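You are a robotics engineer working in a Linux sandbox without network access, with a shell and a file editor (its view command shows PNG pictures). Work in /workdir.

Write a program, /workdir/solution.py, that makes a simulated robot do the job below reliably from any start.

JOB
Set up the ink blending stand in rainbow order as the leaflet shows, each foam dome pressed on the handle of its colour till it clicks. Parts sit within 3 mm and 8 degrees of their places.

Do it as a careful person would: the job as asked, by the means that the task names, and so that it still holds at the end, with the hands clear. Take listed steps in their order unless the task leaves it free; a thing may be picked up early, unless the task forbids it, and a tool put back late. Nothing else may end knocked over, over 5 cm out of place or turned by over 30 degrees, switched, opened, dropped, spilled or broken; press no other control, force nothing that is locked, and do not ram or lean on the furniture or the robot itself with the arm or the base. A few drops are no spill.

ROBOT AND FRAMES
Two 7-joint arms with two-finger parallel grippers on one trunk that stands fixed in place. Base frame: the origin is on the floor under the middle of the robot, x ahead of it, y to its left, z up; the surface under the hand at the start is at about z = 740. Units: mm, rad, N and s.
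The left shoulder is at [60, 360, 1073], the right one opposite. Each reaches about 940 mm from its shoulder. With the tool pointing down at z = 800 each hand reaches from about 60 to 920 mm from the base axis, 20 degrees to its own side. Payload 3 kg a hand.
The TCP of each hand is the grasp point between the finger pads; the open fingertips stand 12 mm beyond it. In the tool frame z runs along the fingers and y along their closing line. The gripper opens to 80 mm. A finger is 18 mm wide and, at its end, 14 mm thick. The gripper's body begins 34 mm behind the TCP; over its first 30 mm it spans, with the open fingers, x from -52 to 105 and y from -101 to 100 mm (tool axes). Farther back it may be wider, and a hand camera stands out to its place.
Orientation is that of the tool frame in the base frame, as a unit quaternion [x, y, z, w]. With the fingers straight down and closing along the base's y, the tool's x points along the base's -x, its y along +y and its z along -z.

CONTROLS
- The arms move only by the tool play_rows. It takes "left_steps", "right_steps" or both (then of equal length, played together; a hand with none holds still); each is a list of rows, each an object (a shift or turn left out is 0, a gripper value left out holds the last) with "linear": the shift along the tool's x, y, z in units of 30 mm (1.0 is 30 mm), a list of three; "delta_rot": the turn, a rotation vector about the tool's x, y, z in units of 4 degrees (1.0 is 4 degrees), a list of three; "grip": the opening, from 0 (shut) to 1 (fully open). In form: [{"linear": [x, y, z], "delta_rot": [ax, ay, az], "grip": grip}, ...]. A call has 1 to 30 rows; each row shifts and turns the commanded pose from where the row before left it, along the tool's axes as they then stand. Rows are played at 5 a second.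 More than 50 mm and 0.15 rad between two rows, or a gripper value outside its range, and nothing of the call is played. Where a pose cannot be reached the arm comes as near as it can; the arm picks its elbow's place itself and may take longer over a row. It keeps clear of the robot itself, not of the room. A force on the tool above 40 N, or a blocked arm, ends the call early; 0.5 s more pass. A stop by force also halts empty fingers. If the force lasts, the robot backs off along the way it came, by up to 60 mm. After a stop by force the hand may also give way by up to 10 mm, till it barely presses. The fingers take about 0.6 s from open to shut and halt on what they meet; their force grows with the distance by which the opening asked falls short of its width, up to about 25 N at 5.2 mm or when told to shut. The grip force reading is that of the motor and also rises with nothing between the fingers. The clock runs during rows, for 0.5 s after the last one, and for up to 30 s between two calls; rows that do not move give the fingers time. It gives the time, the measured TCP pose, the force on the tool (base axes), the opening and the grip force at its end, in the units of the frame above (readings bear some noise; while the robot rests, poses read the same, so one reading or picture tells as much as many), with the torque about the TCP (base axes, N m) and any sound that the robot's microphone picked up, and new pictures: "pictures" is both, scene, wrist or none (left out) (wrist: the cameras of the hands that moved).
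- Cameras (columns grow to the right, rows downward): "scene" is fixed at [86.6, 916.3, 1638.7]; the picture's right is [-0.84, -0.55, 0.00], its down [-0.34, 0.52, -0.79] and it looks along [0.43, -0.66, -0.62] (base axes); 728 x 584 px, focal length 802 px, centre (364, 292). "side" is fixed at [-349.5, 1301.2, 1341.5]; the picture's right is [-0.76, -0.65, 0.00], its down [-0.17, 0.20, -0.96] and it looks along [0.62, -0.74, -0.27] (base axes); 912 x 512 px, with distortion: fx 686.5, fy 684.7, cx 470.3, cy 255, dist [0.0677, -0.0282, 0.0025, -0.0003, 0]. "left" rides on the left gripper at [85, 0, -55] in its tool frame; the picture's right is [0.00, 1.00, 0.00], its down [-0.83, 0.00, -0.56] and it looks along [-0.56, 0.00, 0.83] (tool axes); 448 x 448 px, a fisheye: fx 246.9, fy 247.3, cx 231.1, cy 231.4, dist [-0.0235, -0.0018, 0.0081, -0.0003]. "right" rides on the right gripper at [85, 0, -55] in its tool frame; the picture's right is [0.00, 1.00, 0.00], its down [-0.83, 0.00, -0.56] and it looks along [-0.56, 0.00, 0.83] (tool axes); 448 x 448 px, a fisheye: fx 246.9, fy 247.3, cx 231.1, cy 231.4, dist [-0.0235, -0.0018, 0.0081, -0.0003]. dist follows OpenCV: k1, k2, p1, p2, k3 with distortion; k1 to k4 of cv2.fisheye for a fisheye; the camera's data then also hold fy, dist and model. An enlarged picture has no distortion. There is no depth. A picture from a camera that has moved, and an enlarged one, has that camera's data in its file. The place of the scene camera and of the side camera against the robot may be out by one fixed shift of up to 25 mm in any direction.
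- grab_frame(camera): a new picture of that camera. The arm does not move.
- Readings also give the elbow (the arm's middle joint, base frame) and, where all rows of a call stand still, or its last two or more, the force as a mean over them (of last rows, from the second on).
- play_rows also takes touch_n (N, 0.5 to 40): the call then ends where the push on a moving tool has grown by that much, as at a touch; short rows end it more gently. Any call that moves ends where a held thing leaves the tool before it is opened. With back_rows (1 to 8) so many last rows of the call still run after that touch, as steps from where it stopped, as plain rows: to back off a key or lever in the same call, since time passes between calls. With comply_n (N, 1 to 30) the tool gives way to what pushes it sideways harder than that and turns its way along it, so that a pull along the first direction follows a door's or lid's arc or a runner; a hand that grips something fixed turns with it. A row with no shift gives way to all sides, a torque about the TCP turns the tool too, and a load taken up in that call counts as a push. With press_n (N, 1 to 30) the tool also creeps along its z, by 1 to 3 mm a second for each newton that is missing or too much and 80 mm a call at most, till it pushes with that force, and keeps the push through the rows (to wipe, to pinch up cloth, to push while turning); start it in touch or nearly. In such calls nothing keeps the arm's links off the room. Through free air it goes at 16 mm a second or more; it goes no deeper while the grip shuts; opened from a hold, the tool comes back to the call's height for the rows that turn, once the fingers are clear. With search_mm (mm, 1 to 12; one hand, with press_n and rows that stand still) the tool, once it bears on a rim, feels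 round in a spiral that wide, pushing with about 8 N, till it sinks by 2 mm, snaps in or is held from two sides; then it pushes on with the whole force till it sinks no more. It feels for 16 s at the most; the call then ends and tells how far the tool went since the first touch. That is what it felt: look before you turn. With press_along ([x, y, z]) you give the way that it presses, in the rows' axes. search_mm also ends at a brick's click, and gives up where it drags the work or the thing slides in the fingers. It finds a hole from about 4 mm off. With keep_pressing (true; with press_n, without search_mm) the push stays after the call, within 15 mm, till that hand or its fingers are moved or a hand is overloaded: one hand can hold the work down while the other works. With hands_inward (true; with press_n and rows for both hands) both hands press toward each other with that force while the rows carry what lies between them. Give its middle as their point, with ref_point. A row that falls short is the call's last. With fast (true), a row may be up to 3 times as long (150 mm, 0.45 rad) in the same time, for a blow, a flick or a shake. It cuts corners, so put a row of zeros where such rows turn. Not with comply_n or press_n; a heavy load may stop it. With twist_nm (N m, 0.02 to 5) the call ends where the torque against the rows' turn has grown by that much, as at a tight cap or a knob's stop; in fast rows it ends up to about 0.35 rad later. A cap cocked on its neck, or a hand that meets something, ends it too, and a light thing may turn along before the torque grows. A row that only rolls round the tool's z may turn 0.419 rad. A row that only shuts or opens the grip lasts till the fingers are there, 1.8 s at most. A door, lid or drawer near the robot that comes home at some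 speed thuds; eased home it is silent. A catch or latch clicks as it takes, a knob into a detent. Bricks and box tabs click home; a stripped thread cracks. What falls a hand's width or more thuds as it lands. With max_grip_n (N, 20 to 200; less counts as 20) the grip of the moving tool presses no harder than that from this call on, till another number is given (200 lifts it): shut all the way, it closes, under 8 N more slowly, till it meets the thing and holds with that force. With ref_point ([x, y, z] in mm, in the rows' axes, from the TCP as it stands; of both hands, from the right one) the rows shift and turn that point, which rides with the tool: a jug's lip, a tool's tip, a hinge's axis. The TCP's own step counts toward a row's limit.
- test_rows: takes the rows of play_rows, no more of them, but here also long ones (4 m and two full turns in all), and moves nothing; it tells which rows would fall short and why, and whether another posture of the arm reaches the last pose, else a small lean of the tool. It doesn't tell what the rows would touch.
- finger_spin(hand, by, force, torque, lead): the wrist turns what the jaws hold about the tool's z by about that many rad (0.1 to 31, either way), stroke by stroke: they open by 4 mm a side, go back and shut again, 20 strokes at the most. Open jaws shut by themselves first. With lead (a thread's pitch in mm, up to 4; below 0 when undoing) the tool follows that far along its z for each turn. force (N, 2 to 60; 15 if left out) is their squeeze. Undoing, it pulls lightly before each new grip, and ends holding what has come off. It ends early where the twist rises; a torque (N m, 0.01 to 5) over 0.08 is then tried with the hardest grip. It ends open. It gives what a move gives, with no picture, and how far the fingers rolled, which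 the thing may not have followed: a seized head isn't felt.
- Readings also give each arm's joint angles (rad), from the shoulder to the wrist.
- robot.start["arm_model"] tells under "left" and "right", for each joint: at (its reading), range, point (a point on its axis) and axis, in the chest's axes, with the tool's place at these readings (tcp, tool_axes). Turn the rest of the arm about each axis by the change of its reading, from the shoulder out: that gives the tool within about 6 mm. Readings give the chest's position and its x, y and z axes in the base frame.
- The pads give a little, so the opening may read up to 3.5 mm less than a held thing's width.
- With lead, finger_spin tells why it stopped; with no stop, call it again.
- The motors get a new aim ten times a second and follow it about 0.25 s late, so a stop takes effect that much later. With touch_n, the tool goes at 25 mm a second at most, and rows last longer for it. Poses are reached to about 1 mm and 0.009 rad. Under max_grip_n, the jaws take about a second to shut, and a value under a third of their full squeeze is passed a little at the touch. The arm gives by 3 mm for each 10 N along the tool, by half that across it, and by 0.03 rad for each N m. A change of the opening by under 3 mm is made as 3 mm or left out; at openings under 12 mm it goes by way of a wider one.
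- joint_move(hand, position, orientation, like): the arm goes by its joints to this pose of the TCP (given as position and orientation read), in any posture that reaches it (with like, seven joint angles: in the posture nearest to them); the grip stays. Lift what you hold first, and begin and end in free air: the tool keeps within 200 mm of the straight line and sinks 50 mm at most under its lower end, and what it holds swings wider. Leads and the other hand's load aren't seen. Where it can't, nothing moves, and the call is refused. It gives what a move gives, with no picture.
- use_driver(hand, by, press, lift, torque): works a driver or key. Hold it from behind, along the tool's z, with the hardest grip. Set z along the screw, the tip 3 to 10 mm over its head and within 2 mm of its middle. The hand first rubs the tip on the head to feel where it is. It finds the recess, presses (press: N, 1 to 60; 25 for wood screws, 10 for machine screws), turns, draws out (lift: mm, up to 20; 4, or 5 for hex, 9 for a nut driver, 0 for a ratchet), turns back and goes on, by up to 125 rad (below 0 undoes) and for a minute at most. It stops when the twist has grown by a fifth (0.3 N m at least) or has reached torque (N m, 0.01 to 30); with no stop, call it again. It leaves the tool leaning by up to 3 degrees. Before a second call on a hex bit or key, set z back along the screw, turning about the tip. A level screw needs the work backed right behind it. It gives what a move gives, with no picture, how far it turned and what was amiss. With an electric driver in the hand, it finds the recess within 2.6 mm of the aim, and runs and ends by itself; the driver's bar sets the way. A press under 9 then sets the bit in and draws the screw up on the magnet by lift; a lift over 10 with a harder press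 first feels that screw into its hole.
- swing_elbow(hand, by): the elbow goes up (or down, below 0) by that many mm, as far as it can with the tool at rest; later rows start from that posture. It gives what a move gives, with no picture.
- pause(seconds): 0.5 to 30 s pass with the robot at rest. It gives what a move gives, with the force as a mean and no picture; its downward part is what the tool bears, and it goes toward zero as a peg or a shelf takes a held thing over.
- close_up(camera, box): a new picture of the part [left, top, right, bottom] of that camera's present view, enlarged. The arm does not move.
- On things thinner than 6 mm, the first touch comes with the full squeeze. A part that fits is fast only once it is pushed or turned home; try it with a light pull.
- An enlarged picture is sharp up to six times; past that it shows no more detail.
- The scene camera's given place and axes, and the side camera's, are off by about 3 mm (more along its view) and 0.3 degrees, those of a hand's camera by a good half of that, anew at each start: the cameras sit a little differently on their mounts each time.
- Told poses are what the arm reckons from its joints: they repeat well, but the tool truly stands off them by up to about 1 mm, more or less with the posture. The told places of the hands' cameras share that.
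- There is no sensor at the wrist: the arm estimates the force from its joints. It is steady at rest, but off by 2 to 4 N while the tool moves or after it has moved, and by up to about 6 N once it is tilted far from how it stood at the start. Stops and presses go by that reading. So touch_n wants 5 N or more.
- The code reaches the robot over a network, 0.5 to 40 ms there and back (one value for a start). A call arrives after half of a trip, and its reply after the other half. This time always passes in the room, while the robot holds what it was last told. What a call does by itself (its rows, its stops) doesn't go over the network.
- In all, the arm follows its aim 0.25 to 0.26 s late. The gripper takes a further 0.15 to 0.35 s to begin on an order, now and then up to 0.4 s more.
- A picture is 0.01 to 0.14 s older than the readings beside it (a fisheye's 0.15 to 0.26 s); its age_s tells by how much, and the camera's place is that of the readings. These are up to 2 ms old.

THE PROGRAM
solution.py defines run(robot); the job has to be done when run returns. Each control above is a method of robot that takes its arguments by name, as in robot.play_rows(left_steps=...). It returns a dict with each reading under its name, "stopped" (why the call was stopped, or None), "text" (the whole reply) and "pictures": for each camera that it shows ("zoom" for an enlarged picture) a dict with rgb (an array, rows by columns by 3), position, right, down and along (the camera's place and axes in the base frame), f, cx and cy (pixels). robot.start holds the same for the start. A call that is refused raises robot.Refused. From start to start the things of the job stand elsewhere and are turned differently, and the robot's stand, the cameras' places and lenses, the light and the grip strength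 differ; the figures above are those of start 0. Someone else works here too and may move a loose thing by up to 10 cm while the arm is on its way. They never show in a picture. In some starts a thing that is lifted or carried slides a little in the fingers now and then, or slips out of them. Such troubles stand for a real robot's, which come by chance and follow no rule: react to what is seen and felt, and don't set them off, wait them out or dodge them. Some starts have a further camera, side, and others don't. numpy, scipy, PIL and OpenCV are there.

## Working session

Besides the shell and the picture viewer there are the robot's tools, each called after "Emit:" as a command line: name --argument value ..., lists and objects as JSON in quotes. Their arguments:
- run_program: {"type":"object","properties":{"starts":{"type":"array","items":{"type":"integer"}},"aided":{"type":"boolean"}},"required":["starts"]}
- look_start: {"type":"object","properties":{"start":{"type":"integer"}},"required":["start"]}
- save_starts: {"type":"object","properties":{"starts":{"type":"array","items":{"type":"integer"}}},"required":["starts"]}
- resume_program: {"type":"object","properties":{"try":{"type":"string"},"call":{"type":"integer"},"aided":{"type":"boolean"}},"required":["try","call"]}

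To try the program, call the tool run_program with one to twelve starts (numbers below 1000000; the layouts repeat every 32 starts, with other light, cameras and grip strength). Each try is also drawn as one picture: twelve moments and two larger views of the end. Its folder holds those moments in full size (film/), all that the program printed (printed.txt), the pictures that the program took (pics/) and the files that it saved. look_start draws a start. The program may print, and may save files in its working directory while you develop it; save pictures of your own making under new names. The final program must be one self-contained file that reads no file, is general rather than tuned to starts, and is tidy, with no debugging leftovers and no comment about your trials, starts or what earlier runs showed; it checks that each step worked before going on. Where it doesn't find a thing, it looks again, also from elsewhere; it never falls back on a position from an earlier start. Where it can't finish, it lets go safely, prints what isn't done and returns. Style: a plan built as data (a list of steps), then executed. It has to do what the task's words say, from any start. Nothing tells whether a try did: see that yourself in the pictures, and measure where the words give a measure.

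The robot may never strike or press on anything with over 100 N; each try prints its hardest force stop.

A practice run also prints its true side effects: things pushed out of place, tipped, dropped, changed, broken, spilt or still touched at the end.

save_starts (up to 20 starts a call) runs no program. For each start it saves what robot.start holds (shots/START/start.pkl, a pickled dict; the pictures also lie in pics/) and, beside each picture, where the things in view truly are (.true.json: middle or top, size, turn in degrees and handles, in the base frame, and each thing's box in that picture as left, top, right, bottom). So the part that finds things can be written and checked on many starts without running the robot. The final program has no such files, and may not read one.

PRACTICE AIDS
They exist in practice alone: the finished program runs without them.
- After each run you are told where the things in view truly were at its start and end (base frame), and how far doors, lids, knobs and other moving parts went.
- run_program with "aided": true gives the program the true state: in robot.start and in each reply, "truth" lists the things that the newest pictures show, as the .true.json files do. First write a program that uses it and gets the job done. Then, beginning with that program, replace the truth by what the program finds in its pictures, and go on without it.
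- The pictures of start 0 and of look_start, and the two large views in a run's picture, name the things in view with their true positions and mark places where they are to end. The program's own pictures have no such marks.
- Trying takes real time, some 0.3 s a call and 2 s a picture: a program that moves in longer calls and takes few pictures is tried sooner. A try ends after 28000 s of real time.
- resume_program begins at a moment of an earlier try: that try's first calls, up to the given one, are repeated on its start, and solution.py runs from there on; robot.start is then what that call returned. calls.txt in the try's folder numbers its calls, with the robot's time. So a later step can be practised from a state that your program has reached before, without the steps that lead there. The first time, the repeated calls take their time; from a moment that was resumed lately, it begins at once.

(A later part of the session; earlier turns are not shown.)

```bash
cd /workdir && cat src/30_world.py src/40_arm.py
```

```text
# ---------------------------------------------------------------- what is known of the table

BOARD_TOP = TABLE + 9
LEAFLET_WIDTH, LEAFLET_DEPTH, LEAFLET_SLOPE = 420, 150, 1.73
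AREA = grid(np.arange(280, 1140, 4), np.arange(-1020, 640, 4), [TABLE])[:, :, 0]
SEATS = {"ink": (-ROW, 10), "handle": (ROW, 8), "dome": (ROW, 70)}   # y and z of a part's base on the stand
SURE = {"ink": 0.38, "handle": 0.52, "dome": 0.68}                # support that tells a part from others of its colour


@dataclass(eq=False)
class Part:
    kind: str
    colour: str
    pose: np.ndarray = None
    done: bool = False          # it sits in its seat
    clicked: bool = False       # a dome that has been pressed home
    support: float = 0.0        # how well it fitted the pictures in which it was found
    studied: bool = False       # its pose comes from pictures from several sides
    hunts: int = 0              # how often it has been searched for in vain
    last_place: np.ndarray = None
    misses: list = field(default_factory=list)

    @property
    def shape(self):
        return SHAPES[self.kind]

    @property
    def middle(self):
        return carry(self.pose, self.shape.middle)

    def lumps(self, grown=1.0):
        middle = self.shape.middle
        return [carry(self.pose, middle + (lump - middle) * grown) for lump in self.shape.lumps]

    def respun(self, pose, like):
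        """A round part's turn about its axis does not show, so it is kept as it is in another pose."""
        return pose if self.kind == "ink" else pointed(frame(pose[:3, 3], like[:3, :3]), unit(pose[:3, 2]))

    def leanings(self, pose):
        """Starts for a fit near a pose; a dome's outline is too round to lead from one tilt to another."""
        leans = around(6) * 22 * DEG if self.kind == "dome" else []
        return [pose] + [leant(pose, self.shape.middle, lean) for lean in leans]

    def __str__(self):
        return f"{self.colour} {self.kind}"


def resting_poses(kind, place, floors):
    """The usual ways in which a part rests at a place, on floors of these heights."""
    shape = SHAPES[kind]
    ways = {"ink": [(0, 15, 90)], "handle": [(0, 360, 360), (83, 20, 360)], "dome": [(0, 360, 360)]}[kind]
    turns = [turn(Z * yaw * DEG) @ turn(Y * tilt * DEG) for tilt, step, last in ways for yaw in range(0, last, step)]
    return [frame((place - axes @ shape.middle) * [1, 1, 0] + Z * (floor - (shape.skin @ axes[2]).min()), axes)
            for axes in turns for floor in floors]


def all_turns(kind):
    """Orientations, evenly spread, in which a part may come to lie after a fall."""
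    step = np.pi / 8
    return [turn(Z * yaw) @ turn(Y * tilt) @ turn(Z * spin) for tilt in np.arange(9) * step
            for yaw in np.linspace(0, 2 * np.pi, max(1, round(16 * np.sin(tilt))), endpoint=False)
            for spin in np.arange(4 if kind == "ink" else 1) * step]


def nearest_views(views, point, count):
    seeing = [view for view in views if view.sees(point)]
    return sorted(seeing, key=lambda view: np.linalg.norm(view.eye - point) / view.focal[0])[:count]


class World:
    def __init__(self):
        self.parts = [Part(kind, colour) for kind in SEATS for colour in RAINBOW]
        self.stand = None
        self.boards = []
        self.leaflet = None
        self.back_wall = self.right_wall = None
        self.bare = None

    def part(self, kind, colour):
        return next(p for p in self.parts if (p.kind, p.colour) == (kind, colour))

    def others(self, part=None):
        return [p for p in self.parts if p is not part and p.pose is not None]

    def seat(self, part):
        """Where a part belongs; a dome belongs on its handle as that stands."""
        handle = self.part("handle", part.colour)
        if part.kind == "dome" and handle.done:
            return frame(carry(handle.pose, Z * 68.5) - Z * 6.5, self.stand[:3, :3])
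        return self.stand @ frame((COLUMNS[RAINBOW.index(part.colour)], *SEATS[part.kind]))

    def clear_view(self, view, point, but=None, lumps=()):
        """The view without what lies before a point: wood, these lumps, and all parts but one."""
        distance = np.linalg.norm(point - view.eye)
        cover = [lump for other in self.others(but) for lump in other.lumps(1.06)
                 if np.linalg.norm(lump.mean(0) - view.eye) < distance and np.linalg.norm(other.middle - point) < 170]
        return view.hiding(cover + list(lumps), self.in_wood)

    def find_room(self, views):
        """Walls, leaflet, boards and the bare stretches of the table."""
        (light, colourful, wood), seen = mosaic(
            views, lambda v: (np.log(v.rgb.mean(-1) + 0.02), v.hsv[..., 1], v.mask("board")), AREA)
        self.bare = (colourful < 0.18) & (light > -0.9) & (seen > 0.3)
        xs, ys = AREA[:, 0, 0], AREA[0, :, 1]
        rise = np.zeros_like(light)
        rise[1:-1] = np.clip(light[2:] - light[:-2], -0.15, 0.15) * (xs[1:-1, None] > 740) * self.bare[2:]
        self.leaflet = best_rectangle(rise, AREA, (8, LEAFLET_WIDTH), 20, np.arange(-12, 13) * DEG)[1]

        def groove(profile, places, first, last):
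            depth = np.minimum(np.roll(profile, 5), np.roll(profile, -5)) - profile
            return places[np.argmax(np.where((places > first) & (places < last), depth, -9))]

        beside = (np.abs(ys - self.leaflet[1, 3]) > 300) & (ys > -700) & (ys < 450)
        self.back_wall = groove(np.median(light[:, beside], 1), xs, self.leaflet[0, 3] + LEAFLET_DEPTH, 1115)
        self.right_wall = groove(np.median(light[(xs > 400) & (xs < 950)], 0), ys, -995, -620)
        self.boards = []
        for _ in range(2):
            score, pose = best_rectangle(wood, AREA, (222, 228), 14, np.arange(-45, 45, 1.5) * DEG)
            if score > 0.25:
                self.boards.append(self.fit_board(pose, nearest_views(views, pose[:3, 3], 4)))
                wood = wood * (np.linalg.norm(AREA - pose[:3, 3], axis=-1) > 160)

    @staticmethod
    def fit_board(pose, views):
        """Kind and pose of a board; one that shows dark holes is a rack with rails."""
        holes = np.array([[x, y, 24] for x, y in product(RAILS, (-68, 0, 68))])
        poses = [pose @ frame(axes=quarter) for quarter in quarter_turns()]
        places = np.array([carry(p, np.vstack([holes, holes + Y * 24])) for p in poses])
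        value = mosaic(views, lambda v: [v.hsv[..., 2]], places)[0][0]
        shade = value[:, :6].mean(1) / np.median(value[:, 6:])
        kind = "rack" if shade.min() < 0.74 else "board"
        return kind, fit(SHAPES[kind], "board", poses[shade.argmin()], views, (8, 5, 3, 2.5), ON_TABLE)[0]

    def find_stand(self, views):
        """Look for the stand anywhere in the views; tell whether it was found."""
        places = AREA + Z * 20
        (wood,), seen = mosaic(views, lambda v: [v.mask("stand")], places)
        evidence = (wood - 0.3) * np.minimum(seen * 5, 1)
        pose = best_rectangle(evidence, places, (332, 132), 16, np.arange(0, 180, 2) * DEG)[1]
        poses = [pose, pose @ frame(axes=turn(Z * np.pi))]
        if self.stand is None:
            rows = np.array([carry(p, [[x, ROW, 28] for x in COLUMNS]) for p in poses])
            pose = poses[mosaic(views, lambda v: [v.rgb.mean(-1)], rows)[0][0].mean(1).argmin()]
        else:
            pose = max(poses, key=lambda p: p[:3, 0] @ self.stand[:3, 0])
        pose = fit(SHAPES["stand"], "stand", pose, views, (10, 6, 4, 3), ON_TABLE)[0]
        return self.fit_stand(nearest_views(views, pose[:3, 3], 4) or views, pose)

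    def fit_stand(self, views, guess):
        """Take the stand's pose from the marks on its top; tell whether they are there."""
        start = slide_onto_marks(SHAPES["marks"], at_height(guess, TABLE), views, 8)
        pose, support = fit(SHAPES["marks"], "stand", start, views, (2.5, 2, 1.2, 0.8), FLAT)
        self.dbg = (pose, support)  # dev
        found = support > 0.4 and abs(pose[2, 3] - TABLE) < 5
        if found:
            self.move_stand(pose)
        return found

    def move_stand(self, pose):
        pose = frame(pose[:3, 3], turn(Z * np.arctan2(pose[1, 0], pose[0, 0])))
        for part in self.parts:
            if part.done:
                part.pose = pose @ np.linalg.inv(self.stand) @ part.pose
        self.stand = pose

    def without_known(self, views, colours):
        """The views without the known parts of these colours."""
        known = [lump for part in self.others() if part.colour in colours for lump in part.lumps(1.2)]
        return [view.hiding(known) for view in views]

    def find_parts(self, wanted, views):
        """Look for these parts, resting as usual, anywhere in the views; those that are not found get no pose.

        Returns the places where their colours show, the plainest first.
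        """
        for part in wanted:
            part.pose, part.studied = None, False
        colours = sorted({part.colour for part in wanted})
        views = self.without_known(views, colours)
        levels = np.array([mosaic(views, lambda v: [v.mask(c) for c in colours], AREA + Z * height)[0]
                           for height in (12, 24, 38, 58)])
        floor, in_front, places = self.floor_height(AREA), ~self.behind_leaflet(AREA), []
        for colour, votes in zip(colours, levels.swapaxes(0, 1)):
            votes = np.max([cv2.GaussianBlur(v, (0, 0), 1.8) - cv2.GaussianBlur(v, (0, 0), 14) for v in votes], 0)
            peaks = np.argwhere((votes == cv2.dilate(votes, np.ones((9, 9)))) & (votes > 0.17) & in_front)
            finds = []
            for i, j in sorted(peaks, key=lambda peak: -votes[tuple(peak)])[:8]:
                near = floor[max(i - 5, 0):i + 6, max(j - 5, 0):j + 6]
                floors = {near.min(), min(near.max(), BOARD_TOP)}
                places.append(AREA[i, j] + Z * 25)
                chosen = nearest_views(views, places[-1], 4)
                for part in wanted:
                    if part.colour == colour and chosen:
                        extent = np.array([1, 1, 0]) * (28 if part.kind == "handle" else 17.5)
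                        rests = resting_poses(part.kind, AREA[i, j], floors)
                        start = search(part.shape, colour, rests, extent, chosen)[0]
                        finds.append((*fit(part.shape, colour, start, chosen, (5, 4, 3, 2), LOOSE), part))
            for pose, support, part in sorted(finds, key=lambda find: -find[1]):
                middle = carry(pose, part.shape.middle)
                taken = any(other.colour == colour and other.shape.depth(carry(np.linalg.inv(other.pose), middle)) > -7
                            for other in self.others())
                if part.pose is None and support > SURE[part.kind] and not taken:
                    part.pose, part.support = pose, support
        return places

    def find_upset(self, part, views, place):
        """Look for a part that may lie any way up near a place, in views from several sides."""
        part.pose = None
        views = [self.clear_view(view, place) for view in self.without_known(views, [part.colour])]
        steps = np.arange(-54, 55, 3)
        cells = (place * [1, 1, 0] + grid(steps, steps, np.arange(TABLE + 2, TABLE + 100, 3))).reshape(len(steps), -1, 3)
        shares = [sample(view.mask(part.colour) * view.open, view.project(cells)) / len(views) for view in views]
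        weight = np.sum(shares, 0) ** 8
        if weight.sum() > 10:
            centre = np.average(cells.reshape(-1, 3), 0, weight.ravel())
            pose, part.support = fit_any_way_up(part.shape, part.colour, all_turns(part.kind), centre, views)
            self.dbg = (pose, centre)  # dev
            part.pose, part.studied = (pose, True) if part.support > 0.6 else (None, False)

    def is_seated(self, part, slack=1.0):
        """Whether a part sits in its seat; a dome that has clicked cannot sit askew, however it looks."""
        error = np.linalg.inv(self.seat(part)) @ part.pose
        yaw = abs(wrap(4 * np.arctan2(error[1, 0], error[0, 0]))) / 4 if part.kind == "ink" else 0
        rise = {"ink": 2.5, "handle": 3.0, "dome": 4.2}[part.kind]
        shares = (np.linalg.norm(error[:2, 3]) / 3, abs(error[2, 3]) / rise, max(tilt_of(error), yaw) / (7 * DEG))
        return max(shares) < (4 if part.clicked else slack)

    def loose_near(self, point, radius, but):
        """The parts that are not in their seats and lie near a point, the nearest first."""
        distances = {part: np.linalg.norm((part.middle - point)[:2]) for part in self.others(but) if not part.done}
        return sorted((part for part in distances if distances[part] < radius), key=distances.get)

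    def behind_leaflet(self, places):
        local = carry(np.linalg.inv(self.leaflet), places)
        return (local[..., 0] > 5) & (np.abs(local[..., 1]) < LEAFLET_WIDTH / 2)

    def floor_height(self, places):
        """Height of the table, a board, a rail or the stand under these places."""
        height = np.full(places.shape[:-1], TABLE)
        for kind, pose in self.boards + [("stand", self.stand)]:
            local = carry(np.linalg.inv(pose), places)[..., :2]
            for lump in SHAPES[kind].lumps:
                over = box_depth(local, lump.min(0)[:2], lump.max(0)[:2]) > 0
                height[over] = np.maximum(height[over], TABLE + lump[:, 2].max())
        return height

    def in_wood(self, points):
        """Which points lie in the stand or in a rail."""
        height = self.floor_height(points)
        return (height > BOARD_TOP + 1) & (points[..., 2] < height + 0.5)

    def things(self, but=None):
        """Convex lumps of the boards, the stand and all parts but one."""
        wood = [carry(at_height(pose, TABLE), lump) for kind, pose in self.boards + [("stand", self.stand)]
                for lump in SHAPES[kind].lumps]
        return wood + [lump for other in self.others(but) for lump in other.lumps()]

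    def solids(self, but=None):
        """Convex lumps of everything on and around the table, save one part."""
        half = LEAFLET_WIDTH / 2 + 2
        leaflet = [carry(self.leaflet, box_skin((x, -half, 0), (240, half, (x + 4) * LEAFLET_SLOPE), 999))
                   for x in range(0, LEAFLET_DEPTH, 3)]
        walls = [box_skin((self.back_wall - 6, -1200, 0), (1300, 900, 2000), 9999),
                 box_skin((0, -1200, 0), (1300, self.right_wall + 6, 2000), 9999)]
        return self.things(but) + leaflet + walls


class Relief:
    """The height of the highest thing over each place of the table."""
    CORNER, CELL, SIZE = np.array([0, -1200]), 1.5, (850, 1400)

    def __init__(self, lumps):
        self.heights = np.full(self.SIZE, TABLE, np.float32)
        self.widened = {}
        for lump in sorted(lumps, key=lambda lump: lump[:, 2].max()):
            outline = cv2.convexHull(self.cells(lump)[:, ::-1].astype(np.int32))
            cv2.fillConvexPoly(self.heights, outline, max(lump[:, 2].max(), TABLE))

    def cells(self, points):
        return np.rint((points[..., :2] - self.CORNER) / self.CELL).astype(int)

    def overlap(self, points, margin):
        """How far each set of points has to rise to clear everything within `margin` to its sides."""
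        if margin not in self.widened:
            disc = cv2.getStructuringElement(cv2.MORPH_ELLIPSE, (2 * round(margin / self.CELL) + 1,) * 2)
            self.widened[margin] = cv2.dilate(self.heights, disc)
        heights = self.widened[margin].take(self.cells(points) @ [self.SIZE[1], 1], mode="clip")
        return (heights - points[..., 2]).max(-1)


# ---------------------------------------------------------------- the arms

CRUISE = 915.0
SINKING = 18.0      # mm a row on the way down to the things, slow enough for a force stop to be gentle
CAMERA = np.array([85.0, 0, -55])
STILL = [{"linear": [0, 0, 0]}] * 2


def attitude(lean, yaw):
    """Axes of a tool that hangs down, is turned by `yaw` and then leant by a rotation vector."""
    return turn(lean) @ turn(Z * yaw) @ DOWN


def rows_between(poses):
    steps = [np.linalg.inv(first) @ second for first, second in zip(poses, poses[1:])]
    return [{"linear": (step[:3, 3] / 30).tolist(),
             "delta_rot": (Rotation.from_matrix(step[:3, :3]).as_rotvec() / (4 * DEG)).tolist()} for step in steps]


class Arm:
    """One arm with its gripper and camera; `readings` is shared by both arms."""

    def __init__(self, robot, side, readings):
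        self.robot, self.side, self.readings = robot, side, readings
        self.sign = 1 if side == "left" else -1
        self.shoulder = np.array([60, self.sign * 360, 1073])
        self.rest = frame((400, self.sign * 480, 1030), DOWN)
        self.offset, self.white = np.zeros(3), np.ones(3)
        self.last_view = None
        self.clicked = False

    @property
    def pose(self):
        return frame(self.readings[self.side + "_position"],
                     Rotation.from_quat(self.readings[self.side + "_orientation"]).as_matrix())

    @property
    def width(self):
        return self.readings[self.side + "_width"]

    def wrist(self, poses):
        """Where the forearm ends for these tool poses."""
        along = poses[..., :3, 2]
        flange = poses[..., :3, 3] - 207 * along
        return flange + 88 * unit(np.cross(np.cross(along, self.shoulder - flange), along))

    def bend(self, poses):
        """About how far the tool is bent down from the line of the forearm."""
        span = self.wrist(poses) - self.shoulder
        length, outward = np.linalg.norm(span, axis=-1), unit(span * [1, 1, 0])
        at_wrist = np.arccos(np.clip((393 ** 2 + length ** 2 - 327 ** 2) / (2 * 393 * length), -1, 1))
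        forearm = at_wrist + 12 * DEG - np.arcsin(span[..., 2] / length)
        return np.arctan2(-poses[..., 2, 2], (poses[..., :3, 2] * outward).sum(-1)) - forearm

    def bearing(self, place):
        return np.arctan2(place[..., 1] - self.shoulder[1], place[..., 0] - self.shoulder[0])

    def roll(self, poses):
        """The turn of the last joint from the middle of its range."""
        x, z = poses[..., :3, 0], poses[..., :3, 2]
        level = x + (z - Z) * (x[..., 2] / (1 - z[..., 2]))[..., None]
        return wrap(np.arctan2(-level[..., 1], -level[..., 0]) - self.bearing(poses[..., :3, 3]) + self.sign * 45 * DEG)

    def yaw(self, pose):
        return self.roll(pose) + self.bearing(pose[:3, 3]) - self.sign * 45 * DEG

    def line(self, start, end, stride=45.0, angle=0.13, count=1):
        """Poses from one pose to another, turning the way that the last joint can go."""
        leans = [swing(-Z, pose[:3, 2]) for pose in (start, end)]
        yaws = [self.yaw(pose) for pose in (start, end)]
        turning = np.linalg.norm(leans[1] - leans[0]) + abs(yaws[1] - yaws[0])
        count = max(count, int(np.ceil(max(apart(start, end) / stride, turning / angle))))
        return [frame(start[:3, 3] + t * (end[:3, 3] - start[:3, 3]),
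                      attitude(leans[0] + t * (leans[1] - leans[0]), yaws[0] + t * (yaws[1] - yaws[0])))
                for t in np.arange(1, count + 1) / count]

    def path(self, waypoints, stride, angle=0.13, sinking=SINKING):
        poses = [self.pose]
        for waypoint in waypoints:
            drop = poses[-1][2, 3] - waypoint[2, 3] if waypoint[2, 3] < CRUISE - 3 else 0
            poses += self.line(poses[-1], waypoint, stride, angle, max(1, int(np.ceil(drop / sinking))))
        return poses

    def can_follow(self, waypoints):
        rows = rows_between(self.path(waypoints, 400, 0.6, 400))
        return "every row is in reach" in self.robot.test_rows(**{self.side + "_steps": rows})

    def play(self, rows, **options):
        """Play any number of rows; returns why they were stopped, if they were."""
        for first in range(0, len(rows), 30):
            reply = self.robot.play_rows(**{self.side + "_steps": rows[first:first + 30]}, **options)
            self.readings.update(reply)
            self.clicked |= any(sound in str(reply.get("heard")) for sound in ("snap", "click"))
            note_reply(self, reply)  # dev
            if reply["stopped"]:
                return reply["stopped"]
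        return None

    def go(self, *waypoints, opening=None, stride=45.0):
        rows = rows_between(self.path(waypoints, stride)) + STILL
        if opening is not None:
            rows[0]["grip"] = opening / 80
        stopped = self.play(rows)
        if stopped or apart(self.pose, waypoints[-1]) > 8:
            raise Setback(f"the {self.side} arm did not get there: {stopped or 'out of reach'}")

    def settle(self, target):
        """Go to a pose and take out what is left over sideways."""
        for _ in range(4):
            self.go(target, stride=15)
            if np.linalg.norm((self.pose - target)[:2, 3]) < 0.35:
                return

    def feel(self, target, stride=3.0):
        """Go slowly till the target or a touch; returns how far above the target the hand ended."""
        self.play(rows_between(self.path([target], stride)), touch_n=7)
        return self.pose[2, 3] - target[2, 3]

    def press(self, forces):
        """Press along the tool with one force after the other till it clicks, and back off; tell whether it did."""
        self.clicked = False
        for force in forces:
            if not self.clicked:
                self.play(STILL * 2, press_n=force)
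                note("    pressed", force, r1(self.pose[:3, 3]), self.readings[self.side + "_wrist_force"], self.clicked)  # dev
        self.play(rows_between(self.path([shifted(self.pose, Z * 48)], 12)) + STILL)
        return self.clicked

    def grip(self, opening):
        """Open or shut; foam that gives way can end the call early, so it is repeated."""
        for _ in range(3):
            if not self.play([{"grip": opening / 80}]):
                return

    def view(self, picture):
        return View(picture, self.pose, self.width, self.offset, self.white)

    def look(self):
        self.last_view = self.view(self.robot.grab_frame(camera=self.side)["pictures"][self.side])
        return self.last_view

    def look_closely(self, point, radius):
        """An enlarged picture of a ball around a point."""
        lens = self.last_view
        point = carry(lens.tool @ np.linalg.inv(self.pose), point)
        half = min(lens.focal[0] * np.arctan2(radius, np.linalg.norm(point - lens.eye)), 150)
        middle = np.clip(lens.project(point), half, len(lens.rgb) - half)
        box = [round(float(edge)) for edge in (*(middle - half), *(middle + half))]
        return self.view(self.robot.close_up(camera=self.side, box=box)["pictures"]["zoom"])
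```

```bash
cd /workdir && cat src/50_grasps.py
```

```text
# ---------------------------------------------------------------- choosing grasps and places

@dataclass(frozen=True)
class Grip:
    """How one kind of part is taken; heights count from the part's base, and angles are in degrees."""
    bands: tuple        # (height, width) of the places for the pads; all but the first serve on a lying part only
    play: float         # how far the middle of the pads may be off a band
    squeeze: float      # the opening asked for while the part is held
    turns: int          # the number of ways round in which it may be held
    skews: tuple        # (about its axis, across it): how the jaws may be askew when nothing else will do
    side: int           # its tilt when it lies on its side
    seat_tips: float    # height of the fingertips when it is taken to its seat
    seat_pitch: int     # how far the tool may then be pitched against the part
    seat_drop: float    # how far above its seat the fingers may be held up
    rim: float          # how far above its seat it first meets it
    caught: float       # how far above its seat it is so well in that it may be let go

    @property
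    def width(self):
        return self.bands[0][1]


GRIPS = {
    "ink": Grip(((12, 36),), 15, 0, 4, tuple(product((0, -10, 10, -20, 20), repeat=2)), 90, 15, 20, 7.5, 8, 5.5),
    "handle": Grip(((56.3, 31.6), (32, 19), (14, 19.8)), 7, 0, 36, tuple(product([0], (0, -11, 11, -22, 22))),
                   83, 48, 20, 4, 20, 12),
    "dome": Grip(((10, 31.7),), 6, 22, 24, ((0, 0), (0, -10), (0, 10)), 90, 2.5, 20, 4, 8, 5),
}
GAP = 6.0
HAND = np.concatenate([box_skin(low, high, 12) for low, high in (
    ((-22, -102, -100), (22, 102, -34)), ((-53, -13, -83), (-29, 13, -44)), ((20, -14, -100), (112, 14, -68)),
    ((73, -14, -68), (96, 14, -47)), ((-46, -90, -150), (46, 90, -108)), ((-50, -50, -270), (50, 50, -150)))])
FINGER_SKIN = np.concatenate([box_skin(low, high, 5) for low, high in (
    ((-9, 0, -6), (9, 14, 12)), ((-10, 5, -14), (10, 20, -6)), ((-11, 8, -34), (11, 26, -14)))])
FOREARM = 65 * unit(box_skin((-1, -1, -1), (1, 1, 0), 0.4))


@dataclass
class Option:
    """A pose for one arm's tool, to take a part or to put it somewhere."""
    cost: float
    arm: Arm
    pose: np.ndarray
    opening: float = 0.0
    direct: bool = False


def spins(kind):
    count = GRIPS[kind].turns
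    return np.array([frame(axes=turn(Z * 2 * np.pi * k / count)) for k in range(count)])


def carry_all(poses, points):
    return points @ poses[:, :3, :3].swapaxes(1, 2) + poses[:, None, :3, 3]


def finger_points(opening):
    return np.vstack([(FINGER_SKIN + Y * opening / 2) * [1, side, 1] for side in (1, -1)])


def rate(arm, poses, relief, opening, most_lift, part=None):
    """Lift tool poses clear of the relief; returns the costs and poses of those that will do.

    `part` is the relief of a part that the fingers have to pass on their way down.
    """
    poses = poses[(np.linalg.norm(arm.wrist(poses) - arm.shoulder, axis=1) < 722) & (poses[:, 2, 2] < -0.46)]
    poses = poses[(abs(arm.roll(poses)) < 160 * DEG) & (arm.bend(poses) > -25 * DEG)]
    fingers = finger_points(opening)
    poses = poses[relief.overlap(carry_all(poses, fingers[::3]), 1.5) < most_lift]
    wrist = arm.wrist(poses)
    forearm = [(wrist + unit(arm.shoulder - wrist) * along)[:, None] + FOREARM for along in (0, 80, 160)]
    points = np.concatenate([carry_all(poses, np.vstack([HAND, fingers])), *forearm], 1)
    tight, fair, ample = (np.maximum(relief.overlap(points, margin) + 1.5, 0) for margin in (1.5, 4.5, 9))
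    lift = np.where(fair <= most_lift, fair, tight)
    stretch = np.linalg.norm(wrist + np.outer(lift, Z) - arm.shoulder, axis=1)
    good = (lift <= most_lift) & (stretch < 718)
    if part is not None:
        good &= part.overlap(points, 1.5) <= lift
    poses[:, 2, 3] += lift
    sight = carry_all(poses, np.linspace(0.25, 0.9, 12)[:, None] * CAMERA) + Z * np.linspace(0, 25, 12)[:, None]
    costs = (1.2 * np.arccos(np.clip(-poses[:, 2, 2], -1, 1)) + 0.25 * lift + 4.0 * (fair > lift) + (ample > lift + 1)
             + 1.5 * (relief.overlap(sight, 4.5) > 0) + np.maximum(stretch - 695, 0) ** 2 / 120
             + 4 * np.maximum(abs(arm.roll(poses)) - 130 * DEG, 0) + 4 * np.maximum(10 * DEG - arm.bend(poses), 0))
    return costs[good], poses[good]


def effort(arm, poses):
    """A small cost for turning the hand away from how it stands."""
    turning = np.abs(arm.roll(poses) - arm.roll(arm.pose)) + np.linalg.norm(poses[:, :3, 2] - arm.pose[:3, 2], axis=1)
    return 0.1 * turning + 0.8 * np.minimum(turning / (12 * DEG), 1)


class Planner:
    """Finds ways to take one part and to put it in its seat or, failing that, on a free spot.

    A hold is the tool's pose in the frame of the part.
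    """

    def __init__(self, world, arms, part, lumps=()):
        self.world, self.arms, self.part, self.grip = world, arms, part, GRIPS[part.kind]
        self.relief = Relief(world.solids(but=part) + list(lumps))

    def places(self, arm, hold, targets, drop):
        """Costs and tool poses for putting the part, held this way, on the targets."""
        poses = (np.reshape(targets, (-1, 1, 4, 4)) @ spins(self.part.kind) @ hold).reshape(-1, 4, 4)
        return rate(arm, poses, self.relief, self.grip.width + 8, drop)

    def seatings(self, arm, hold):
        return self.places(arm, hold, [self.world.seat(self.part)], self.grip.seat_drop)

    def standings(self, arm, hold):
        return self.places(arm, hold, self.spots[0], 4 if self.part.kind == "handle" else 12)

    def layings(self, arm, hold):
        return self.places(arm, hold, self.spots[1], 8)

    def seat_is_free(self):
        """Whether the part can be brought into its seat at all."""
        taken = self.world.loose_near(self.world.seat(self.part)[:3, 3], 34, self.part)
        return not taken and any(len(self.seatings(arm, hold)[0])
                                 for (hold, *_), arm in product(self.seating_holds(), self.arms))

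    @cached_property
    def spots(self):
        """Poses on bare table from which the part is easier to take on: upright ones and ones on its side."""
        places = AREA[::6, ::6].reshape(-1, 3)
        bare = cv2.erode(self.world.bare.astype(np.uint8), np.ones((19, 19)))[::6, ::6].ravel() > 0
        places = places[bare & (places[:, 0] > 345) & (places[:, 1] < 430)]
        room = sum(self.relief.overlap(places[:, None], margin) < 1 for margin in (30, 48, 66, 90))
        seat = self.world.seat(self.part)
        last = min(self.arms, key=lambda arm: np.linalg.norm(seat[:3, 3] - arm.shoulder))
        far = np.linalg.norm((places - last.shoulder)[:, :2], axis=1) > 740
        cost = np.linalg.norm(places - seat[:3, 3], axis=1) / 250 - room + 99 * (far | (room < 1))
        upright, lying = [], []
        while len(upright) < 4 and cost.min() < 50:
            spot = places[cost.argmin()]
            cost = cost + 1.5 * (np.linalg.norm(places - spot, axis=1) < 120) + 99 * (cost == cost.min())
            upright.append(frame(spot, seat[:3, :3]))
            for yaw in (150, 180, 210):
                axes = turn(Z * (last.bearing(spot) + yaw * DEG)) @ turn(Y * self.grip.side * DEG)
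                middle = axes @ self.part.shape.middle * [1, 1, 0]
                lying.append(frame(spot - middle - Z * (self.part.shape.skin @ axes[2]).min(), axes))
        return upright, lying

    def seating_holds(self):
        """Holds as (hold, opening, most lift, cost)."""
        grip = self.grip
        for pitch in np.arange(-grip.seat_pitch, grip.seat_pitch + 1, 10) * DEG:
            height = grip.seat_tips + 12 * np.cos(pitch) + 9 * abs(np.sin(pitch))
            yield frame(Z * height, turn(Y * pitch) @ DOWN), grip.width + 2 * GAP, 1.5, 4.5 * abs(pitch)

    def moving_holds(self, goal, skews):
        """Holds for bringing the part to the tilt `goal`; keeping back from the band gains reach."""
        grip, tilt = self.grip, tilt_of(self.part.pose) / DEG
        pitches = [p for p in range(-180, 180, 6) if max(abs(abs(p) - tilt), abs(abs(p) - goal)) <= 60]
        for (height, width), (skew, roll), pitch, back in product(
                grip.bands if 45 < tilt < 135 else grip.bands[:1], skews, pitches, np.array([0, 0.4, 0.8]) * grip.play):
            axes = Rotation.from_euler("ZXY", (skew, roll, pitch), degrees=True).as_matrix() @ DOWN
            askew = np.hypot(skew, roll)
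            yield (frame(Z * height, axes) @ frame(-Z * (3 + back)), width + 2 * GAP + 0.45 * askew,
                   max(grip.play - back, 1.5), 0.2 * back + 0.15 * askew)

    def grasps(self, direct=True):
        """Options for taking the part, the best first; with `direct` false, none that lead to its seat."""
        grip, own, options = self.grip, Relief(self.part.lumps()), []
        ways = [(0, self.seating_holds(), self.seatings)] if direct else []
        for extra, skews in ((0, grip.skews[:1]), (2, grip.skews[1:])):
            ways.append((5 + extra, self.moving_holds(0, skews), self.standings))
            if tilt_of(self.part.pose) > 45 * DEG:
                ways.append((8 + extra, self.moving_holds(grip.side, skews), self.layings))
        turned = self.part.pose @ spins(self.part.kind)
        for base, holds, onward in ways:
            if min((option.cost for option in options), default=np.inf) < base + 2.5:
                continue
            for (hold, opening, most_lift, extra), arm in product(holds, self.arms):
                costs, poses = rate(arm, turned @ hold, self.relief, opening, most_lift, own)
                if len(costs):
                    costs += base + extra + effort(arm, poses) + onward(arm, hold)[0].min(initial=np.inf)
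                    for miss in self.part.misses:
                        costs += 3.0 * (np.linalg.norm(poses[:, :3, :3] - miss[:3, :3], axis=(1, 2)) < 0.5)
                    options += [Option(cost, arm, pose, opening, base == 0)
                                for cost, pose in zip(costs, poses) if cost < np.inf]
        return sorted(options, key=lambda option: option.cost)

    def follow(self, option, moved):
        """The same grasp on the part after its pose was corrected by `moved`, or None if it is blocked now."""
        pose = shifted(option.pose, carry(moved, option.pose[:3, 3]) - option.pose[:3, 3])
        _, poses = rate(option.arm, pose[None], self.relief, option.opening, 3.0, Relief(self.part.lumps()))
        return replace(option, pose=poses[0]) if len(poses) else None
```

```bash
cd /workdir && sed -n 1,300p src/60_job.py
```

```text
# ---------------------------------------------------------------- the job

# Where the hands stop to look over the table: x, y of the left, y of the right, z, outward lean in degrees.
SWEEP = ((470, 350, -250, 1030, 0), (600, 350, -250, 1030, 0), (720, 350, -250, 1000, 18),
         (720, 50, -540, 1000, 18), (600, 50, -540, 1030, 0), (470, 50, -540, 1030, 0))
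HIGH, LOW = 90.0, 30.0                              # heights over a grasp from which the part is looked at
NUDGES = (0.0, -1.1, 1.1, -2.0, 2.0)                # where to aim in turn along the tool's x, which sight tells least well


@dataclass
class Load:
    """A part in an arm's fingers, with the tool's pose in its frame and where it was taken."""
    arm: Arm
    part: Part
    hold: np.ndarray
    taken: np.ndarray

    @property
    def pose(self):
        return self.arm.pose @ np.linalg.inv(self.hold)

    def lumps(self):
        return replace(self.part, pose=self.pose).lumps(1.06)


class Job:
    def __init__(self, robot):
        self.robot, self.readings = robot, dict(robot.start)
        self.arms = [Arm(robot, side, self.readings) for side in ("left", "right")]
        self.world = World()
        self.load = None
        self.last_arm = self.arms[0]

    # ------------------------------------------------------------ getting about

    def route(self, arm, target):
        """Waypoints to a pose: up, in from the leaflet and the wall, across, out again and down."""
        here = arm.pose
        if alike(at_height(here, 0), at_height(target, 0), 30, 20):
            level = max(here[2, 3], target[2, 3])
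            return [at_height(here, level), at_height(target, level), target]
        corners = [here, self.inside(arm, here), self.inside(arm, target), target]
        level = self.carrying_height(corners) if self.load and self.load.arm is arm else CRUISE
        return [at_height(corner, max(corner[2, 3], level)) for corner in corners] + [target]

    def carrying_height(self, corners):
        """How high the hand has to pass these poses with its load, which is not to fall far if it slips."""
        arm, corners = self.load.arm, [at_height(corner, CRUISE) for corner in corners]
        poses = np.array([pose for pair in zip(corners, corners[1:]) for pose in arm.line(*pair, 20)])
        held = carry(np.linalg.inv(self.load.hold), self.load.part.shape.skin[::3])
        points = carry_all(poses, np.vstack([HAND, finger_points(arm.width), held]))
        things = np.concatenate(self.world.things())
        near = (np.linalg.norm(things[:, None, :2] - poses[::2, :2, 3], axis=-1) < 120).any(1)
        over_things = things[near, 2].max(initial=TABLE) - points[..., 2].min()
        return CRUISE + min(max(over_things, Relief(self.world.solids()).overlap(points, 9).max()) + 18, 0)

    def inside(self, arm, pose):
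        """The nearest pose in which the hand hangs straight down and is free to turn."""
        x, y, z = pose[:3, 3]
        foot = arm.shoulder * [1, 1, 0]
        span = np.array([min(x, self.world.leaflet[0, 3] - 110), max(y, self.world.right_wall + 150), 0]) - foot
        return frame(foot + span * min(1, 760 / np.linalg.norm(span)) + Z * z, attitude(np.zeros(3), arm.yaw(pose)))

    def travel(self, arm, target, opening=None):
        self.make_way_for(arm)
        self.last_arm = arm
        arm.go(*self.route(arm, target), opening=opening)

    def make_way_for(self, arm):
        for other in self.arms:
            if other is not arm and not alike(other.pose, other.rest, 10, 10):
                other.go(*self.route(other, other.rest), opening=80)

    def first_in_reach(self, options):
        """The best option that the arm can really get to, or None."""
        failed = []
        for option in options:
            if len(failed) < 14 and not any(f.arm is option.arm and alike(f.pose, option.pose, 4, 9) for f in failed):
                self.make_way_for(option.arm)
                if option.arm.can_follow(self.route(option.arm, option.pose)):
                    return option
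                note("    out of reach:", describe(option))  # dev
                failed.append(option)
        return None

    # ------------------------------------------------------------ looking

    def sweep(self, shift=0.0):
        """Pictures of the whole table, each with the arm that took it."""
        views = []
        for x, left, right, z, lean in SWEEP:
            goals = [frame((x - shift, y + shift, z), attitude(-Y * lean * DEG, 0)) for y in (left, right)]
            count = max(len(arm.line(arm.pose, goal)) for arm, goal in zip(self.arms, goals))
            steps = {arm.side + "_steps": rows_between([arm.pose] + arm.line(arm.pose, goal, count=count)) + STILL
                     for arm, goal in zip(self.arms, goals)}
            reply = self.robot.play_rows(pictures="wrist", **steps)
            self.readings.update(reply)
            for arm in self.arms:
                arm.last_view = arm.view(reply["pictures"][arm.side])
                views.append((arm, arm.last_view))
        return views

    def nearest_arm(self, place):
        return min(self.arms, key=lambda arm: np.linalg.norm(place - arm.shoulder))

    def face(self, arm, place, roll):
        """Bring the hand's camera to look at a place, from the side that this roll of the hand gives if it can."""
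        ahead = arm.bearing(place) - arm.sign * 45 * DEG
        spot = self.inside(arm, at_height(frame(place - turn(Z * (ahead + roll)) @ X * 70, DOWN), CRUISE))[:3, 3]
        roll = np.clip(wrap(np.arctan2(*(place - spot)[1::-1]) - ahead), -135 * DEG, 135 * DEG)
        pose = frame(spot, attitude(np.zeros(3), ahead + roll))
        if self.first_in_reach([Option(0, arm, pose)]):
            self.travel(arm, pose, 80)
        return alike(arm.pose, pose, 10, 10)

    def find_stand(self):
        """Look all over the table for the stand."""
        for shift in (40, -25):
            self.park()
            if self.world.find_stand([view for _, view in self.sweep(shift)]):
                return
        raise Setback("the stand is not to be seen")

    def locate(self, part, views):
        """Find a part in the views; unless it plainly rests as usual, study what has its colour from three sides."""
        places = self.world.find_parts([part], views)
        if part.pose is not None and part.support > 0.85:
            return
        tried = []
        for place in ([] if part.pose is None else [part.middle]) + places:
            if len(tried) < 3 and not part.studied and all(np.linalg.norm(place - other) > 50 for other in tried):
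                tried.append(place)
                arm = self.nearest_arm(place)
                views = [arm.look_closely(place, 75) for roll in (-100, 0, 100) if self.face(arm, place, roll * DEG)]
                self.world.find_upset(part, views, place)
                note("    studied", part, r1(place, 0), len(views), "sup", r1(part.support, 2), part.pose is not None and (r1(part.middle), r1(part.pose[:3, 2], 2)))  # dev

    def hunt(self, part):
        """Look for a lost part: around where it last was, and then all over the table."""
        if part.last_place is not None:
            arm = self.nearest_arm(part.last_place)
            self.travel(arm, self.inside(arm, frame((*part.last_place[:2], 1010), DOWN)), 80)
            self.locate(part, [arm.look()])
        for shift in (0, 40):
            if part.pose is None:
                self.park()
                self.locate(part, [view for _, view in self.sweep(shift)])
        if part.pose is None:
            part.hunts += 1
            raise Setback(f"the {part} is not to be seen")

    def refit(self, part, view, pose, lumps=()):
        """Fit a part near a pose in one view; returns the pose and its support."""
        view = self.world.clear_view(view, carry(pose, part.shape.middle), part, lumps)
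        found, support = best_fit(part.shape, part.colour, part.leanings(pose), view, FINE, Z)
        if support < 0.85:
            start = search(part.shape, part.colour, [pose], (14, 14, 0), [view])[0]
            found, support = best_fit(part.shape, part.colour, [found, *part.leanings(start)], view, (5, 4) + FINE, Z)
        return part.respun(found, pose), support

    def observe(self, arm, part):
        """Take the part's pose from an enlarged picture and tell so; if it is not there, search for it."""
        view = arm.look_closely(part.middle, 55)
        pose, support = self.refit(part, view, part.pose)
        note("    seen", part, r1(pose[:3, 3]), "tilt", r1(tilt_of(pose) / DEG), "sup", r1(support, 2), "moved", r1(apart(pose, part.pose)))  # dev
        if support < (0.55 if part.studied else 0.75):
            part.last_place = part.middle
            self.locate(part, [view, arm.look()])
            if part.pose is None:
                self.hunt(part)
            return False
        part.pose = pointed(pose, Z) if tilt_of(pose) < (7 if part.kind == "dome" else 3) * DEG else pose
        if np.linalg.norm(part.middle - self.world.seat(part)[:3, 3]) < 45 and self.check_stand(view):
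            part.done = self.world.is_seated(part)
        return True

    def check_around(self, view, place, but):
        """Find the loose things near a place again if the view does not show them where they were."""
        for other in self.world.loose_near(place, 240, but):
            clear = self.world.clear_view(view, other.middle, other, self.load.lumps() if self.load else [])
            if clear.sees(other.middle) and not clear.shows(other.colour, other.middle):
                last = other.pose
                self.world.find_parts([other], [clear])
                note("    neighbour", other, r1(last[:3, 3]), "->", None if other.pose is None else r1(other.pose[:3, 3]))  # dev
                other.pose = last if other.pose is None else other.pose

    def check_stand(self, view):
        """Fit the stand between the parts; tell whether it is about where it was."""
        cover = [lump for part in self.world.others() for lump in part.lumps(1.1)
                 if np.linalg.norm(part.middle - self.world.stand[:3, 3]) < 330]
        before = self.world.stand  # dev
        found = self.world.fit_stand([view.hiding(cover + (self.load.lumps() if self.load else []))], self.world.stand)
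        if not found or apart(before, self.world.stand) > 2.5: note("    stand", r1(self.world.dbg[0][:3, 3] - before[:3, 3]), "sup", r1(self.world.dbg[1], 2))  # dev
        return found

    def check_hold(self, view=None):
        """See how the held part sits in the fingers; foam is narrowed to their opening."""
        arm, part = self.load.arm, self.load.part
        view = (view or arm.look_closely(carry(self.load.pose, part.shape.middle), 50)).of_held()
        grip, before = GRIPS[part.kind], np.linalg.inv(self.load.hold)
        tool = view.tool @ np.diag([1, min((arm.width + 0.7) / grip.width, 1) if grip.squeeze else 1, 1, 1])
        likely = self.load.pose[:3, 2]
        pose, support = best_fit(part.shape, part.colour, part.leanings(tool @ before), view, FINE, likely)
        if support < 0.85:
            starts = [tool @ frame(Z * slide, turn(Y * pitch * DEG)) @ before
                      for slide, pitch in product((0, 7), (0, -15, 15, -35, 35))]
            pose, support = best_fit(part.shape, part.colour, starts, view, (8, 6, 4) + FINE, likely)
        inside, level = np.linalg.inv(tool) @ pose, unit(np.cross(Y, view.tool[2, :3]))
        raw = inside  # dev
        inside = along_sight(inside, carry(np.linalg.inv(tool), view.eye), self.load.hold[:3, 3], level, 0)
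        note("    hold", r1(raw[:3, 3]), r1(inside[:3, 3]), "axis", r1(inside[:2, 2] / DEG), "was", r1(before[:3, 3]), "sup", r1(support, 2), "w", arm.width)  # dev
        if support < 0.5 or arm.width < 8:
            if arm.width < 8 or grip.squeeze and not view.shows(part.colour, carry(view.tool, Z * 4)):
                part.last_place, self.load = arm.pose[:3, 3], None
                raise Setback(f"the {part} has left the fingers")
            raise Setback(f"the {part} is not in the fingers as it should be")
        self.load.hold = np.linalg.inv(part.respun(inside, before))

    def check_seat(self, view):
        """Fit what the held part goes into or onto."""
        part, found = self.load.part, self.check_stand(view)
        if part.kind == "dome":
            handle = self.world.part("handle", part.colour)
            pose, support = self.refit(handle, view, handle.pose, self.load.lumps())
            note("    handle", r1(carry(np.linalg.inv(self.world.seat(handle)) @ pose, [[0, 0, 0], [0, 0, 62]])), "sup", r1(support, 2))  # dev
            if support < 0.6 or not alike(pose, handle.pose, 8, 10):
                handle.done = False
                raise Setback(f"the {handle} is not as it was left")
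            handle.pose = along_sight(pose, view.eye, Z * 62, Z, self.world.seat(handle)[2, 3] + 62)
        elif not found:
            raise Setback("the stand cannot be made out")

    def check_part(self, part, view, slack=1.0):
        """Tell from an enlarged picture whether a part sits in its seat."""
        part.pose, support = self.refit(part, view, self.world.seat(part))
        part.done = support > 0.65 and self.world.is_seated(part, slack)
        note("    result", part, part.done, r1((np.linalg.inv(self.world.seat(part)) @ part.pose)[:3, 3]), "tilt", r1(tilt_of(part.pose) / DEG), "sup", r1(support, 2))  # dev

    # ------------------------------------------------------------ handling

    def planner(self, part, lumps=()):
        return Planner(self.world, self.arms, part, lumps)

    def choose_grasp(self, part, direct):
        option = self.first_in_reach(self.planner(part).grasps(direct))
        if option is None:
            raise NoWay(f"there is no way to take the {part}")
        note("    grasp", describe(option))  # dev
        return option

    def approach(self, part, direct):
        """Bring the open hand just over the part, looking at it from high up and from near.

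        Returns the grasp, or None if the part turns out to sit in its seat.
        """
        try:
            option, height = self.choose_grasp(part, direct), HIGH
        except NoWay:
            arm = self.nearest_arm(part.middle)
            if self.face(arm, part.middle, 0) and self.observe(arm, part) and part.done:
                return None
            option, height = self.choose_grasp(part, direct), HIGH
        for _ in range(8):
            arm, aimed, before = option.arm, option.pose, part.pose
            self.travel(arm, shifted(aimed, Z * height), option.opening)
            if height == HIGH:
                self.check_around(arm.look(), part.middle, part)
            seen = self.observe(arm, part)
            if part.done:
                return None
            if height == LOW:
                steady = seen and alike(before, part.pose, 6, 10)
                grasp = steady and self.planner(part).follow(option, part.pose @ np.linalg.inv(before))
                if grasp:
                    return grasp
                arm.go(shifted(arm.pose, Z * (HIGH - LOW)))
            option = self.choose_grasp(part, direct)
            height = LOW if seen and option.arm is arm and alike(option.pose, aimed, 30, 29) else HIGH
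        raise Setback(f"the {part} cannot be made out well")

    def pick(self, part, grasp):
        """Take the part that the open hand stands over, and lift it."""
        arm = grasp.arm
        part.misses.append(grasp.pose)
        arm.settle(shifted(grasp.pose, Z * (LOW - 6)))
        if arm.feel(grasp.pose) > 2.5:
            raise Setback(f"the fingers met something on their way to the {part}")
        arm.grip(GRIPS[part.kind].squeeze)
        note("    shut", arm.width, self.readings[arm.side + "_grasp_force"], "at", r1(arm.pose[:3, 3] - grasp.pose[:3, 3]))  # dev
        if arm.width < 12:
            arm.grip(grasp.opening)
            raise Setback(f"the fingers missed the {part}")
        self.load = Load(arm, part, np.linalg.inv(part.pose) @ arm.pose, arm.pose)
        part.pose, part.clicked, part.studied = None, False, False
        arm.go(*[shifted(arm.pose, Z * up) for up in (5, 12, 22, 40)])
        self.check_hold()
        part.misses.pop()

    def choose_place(self, ways, arm, part, hold):
```

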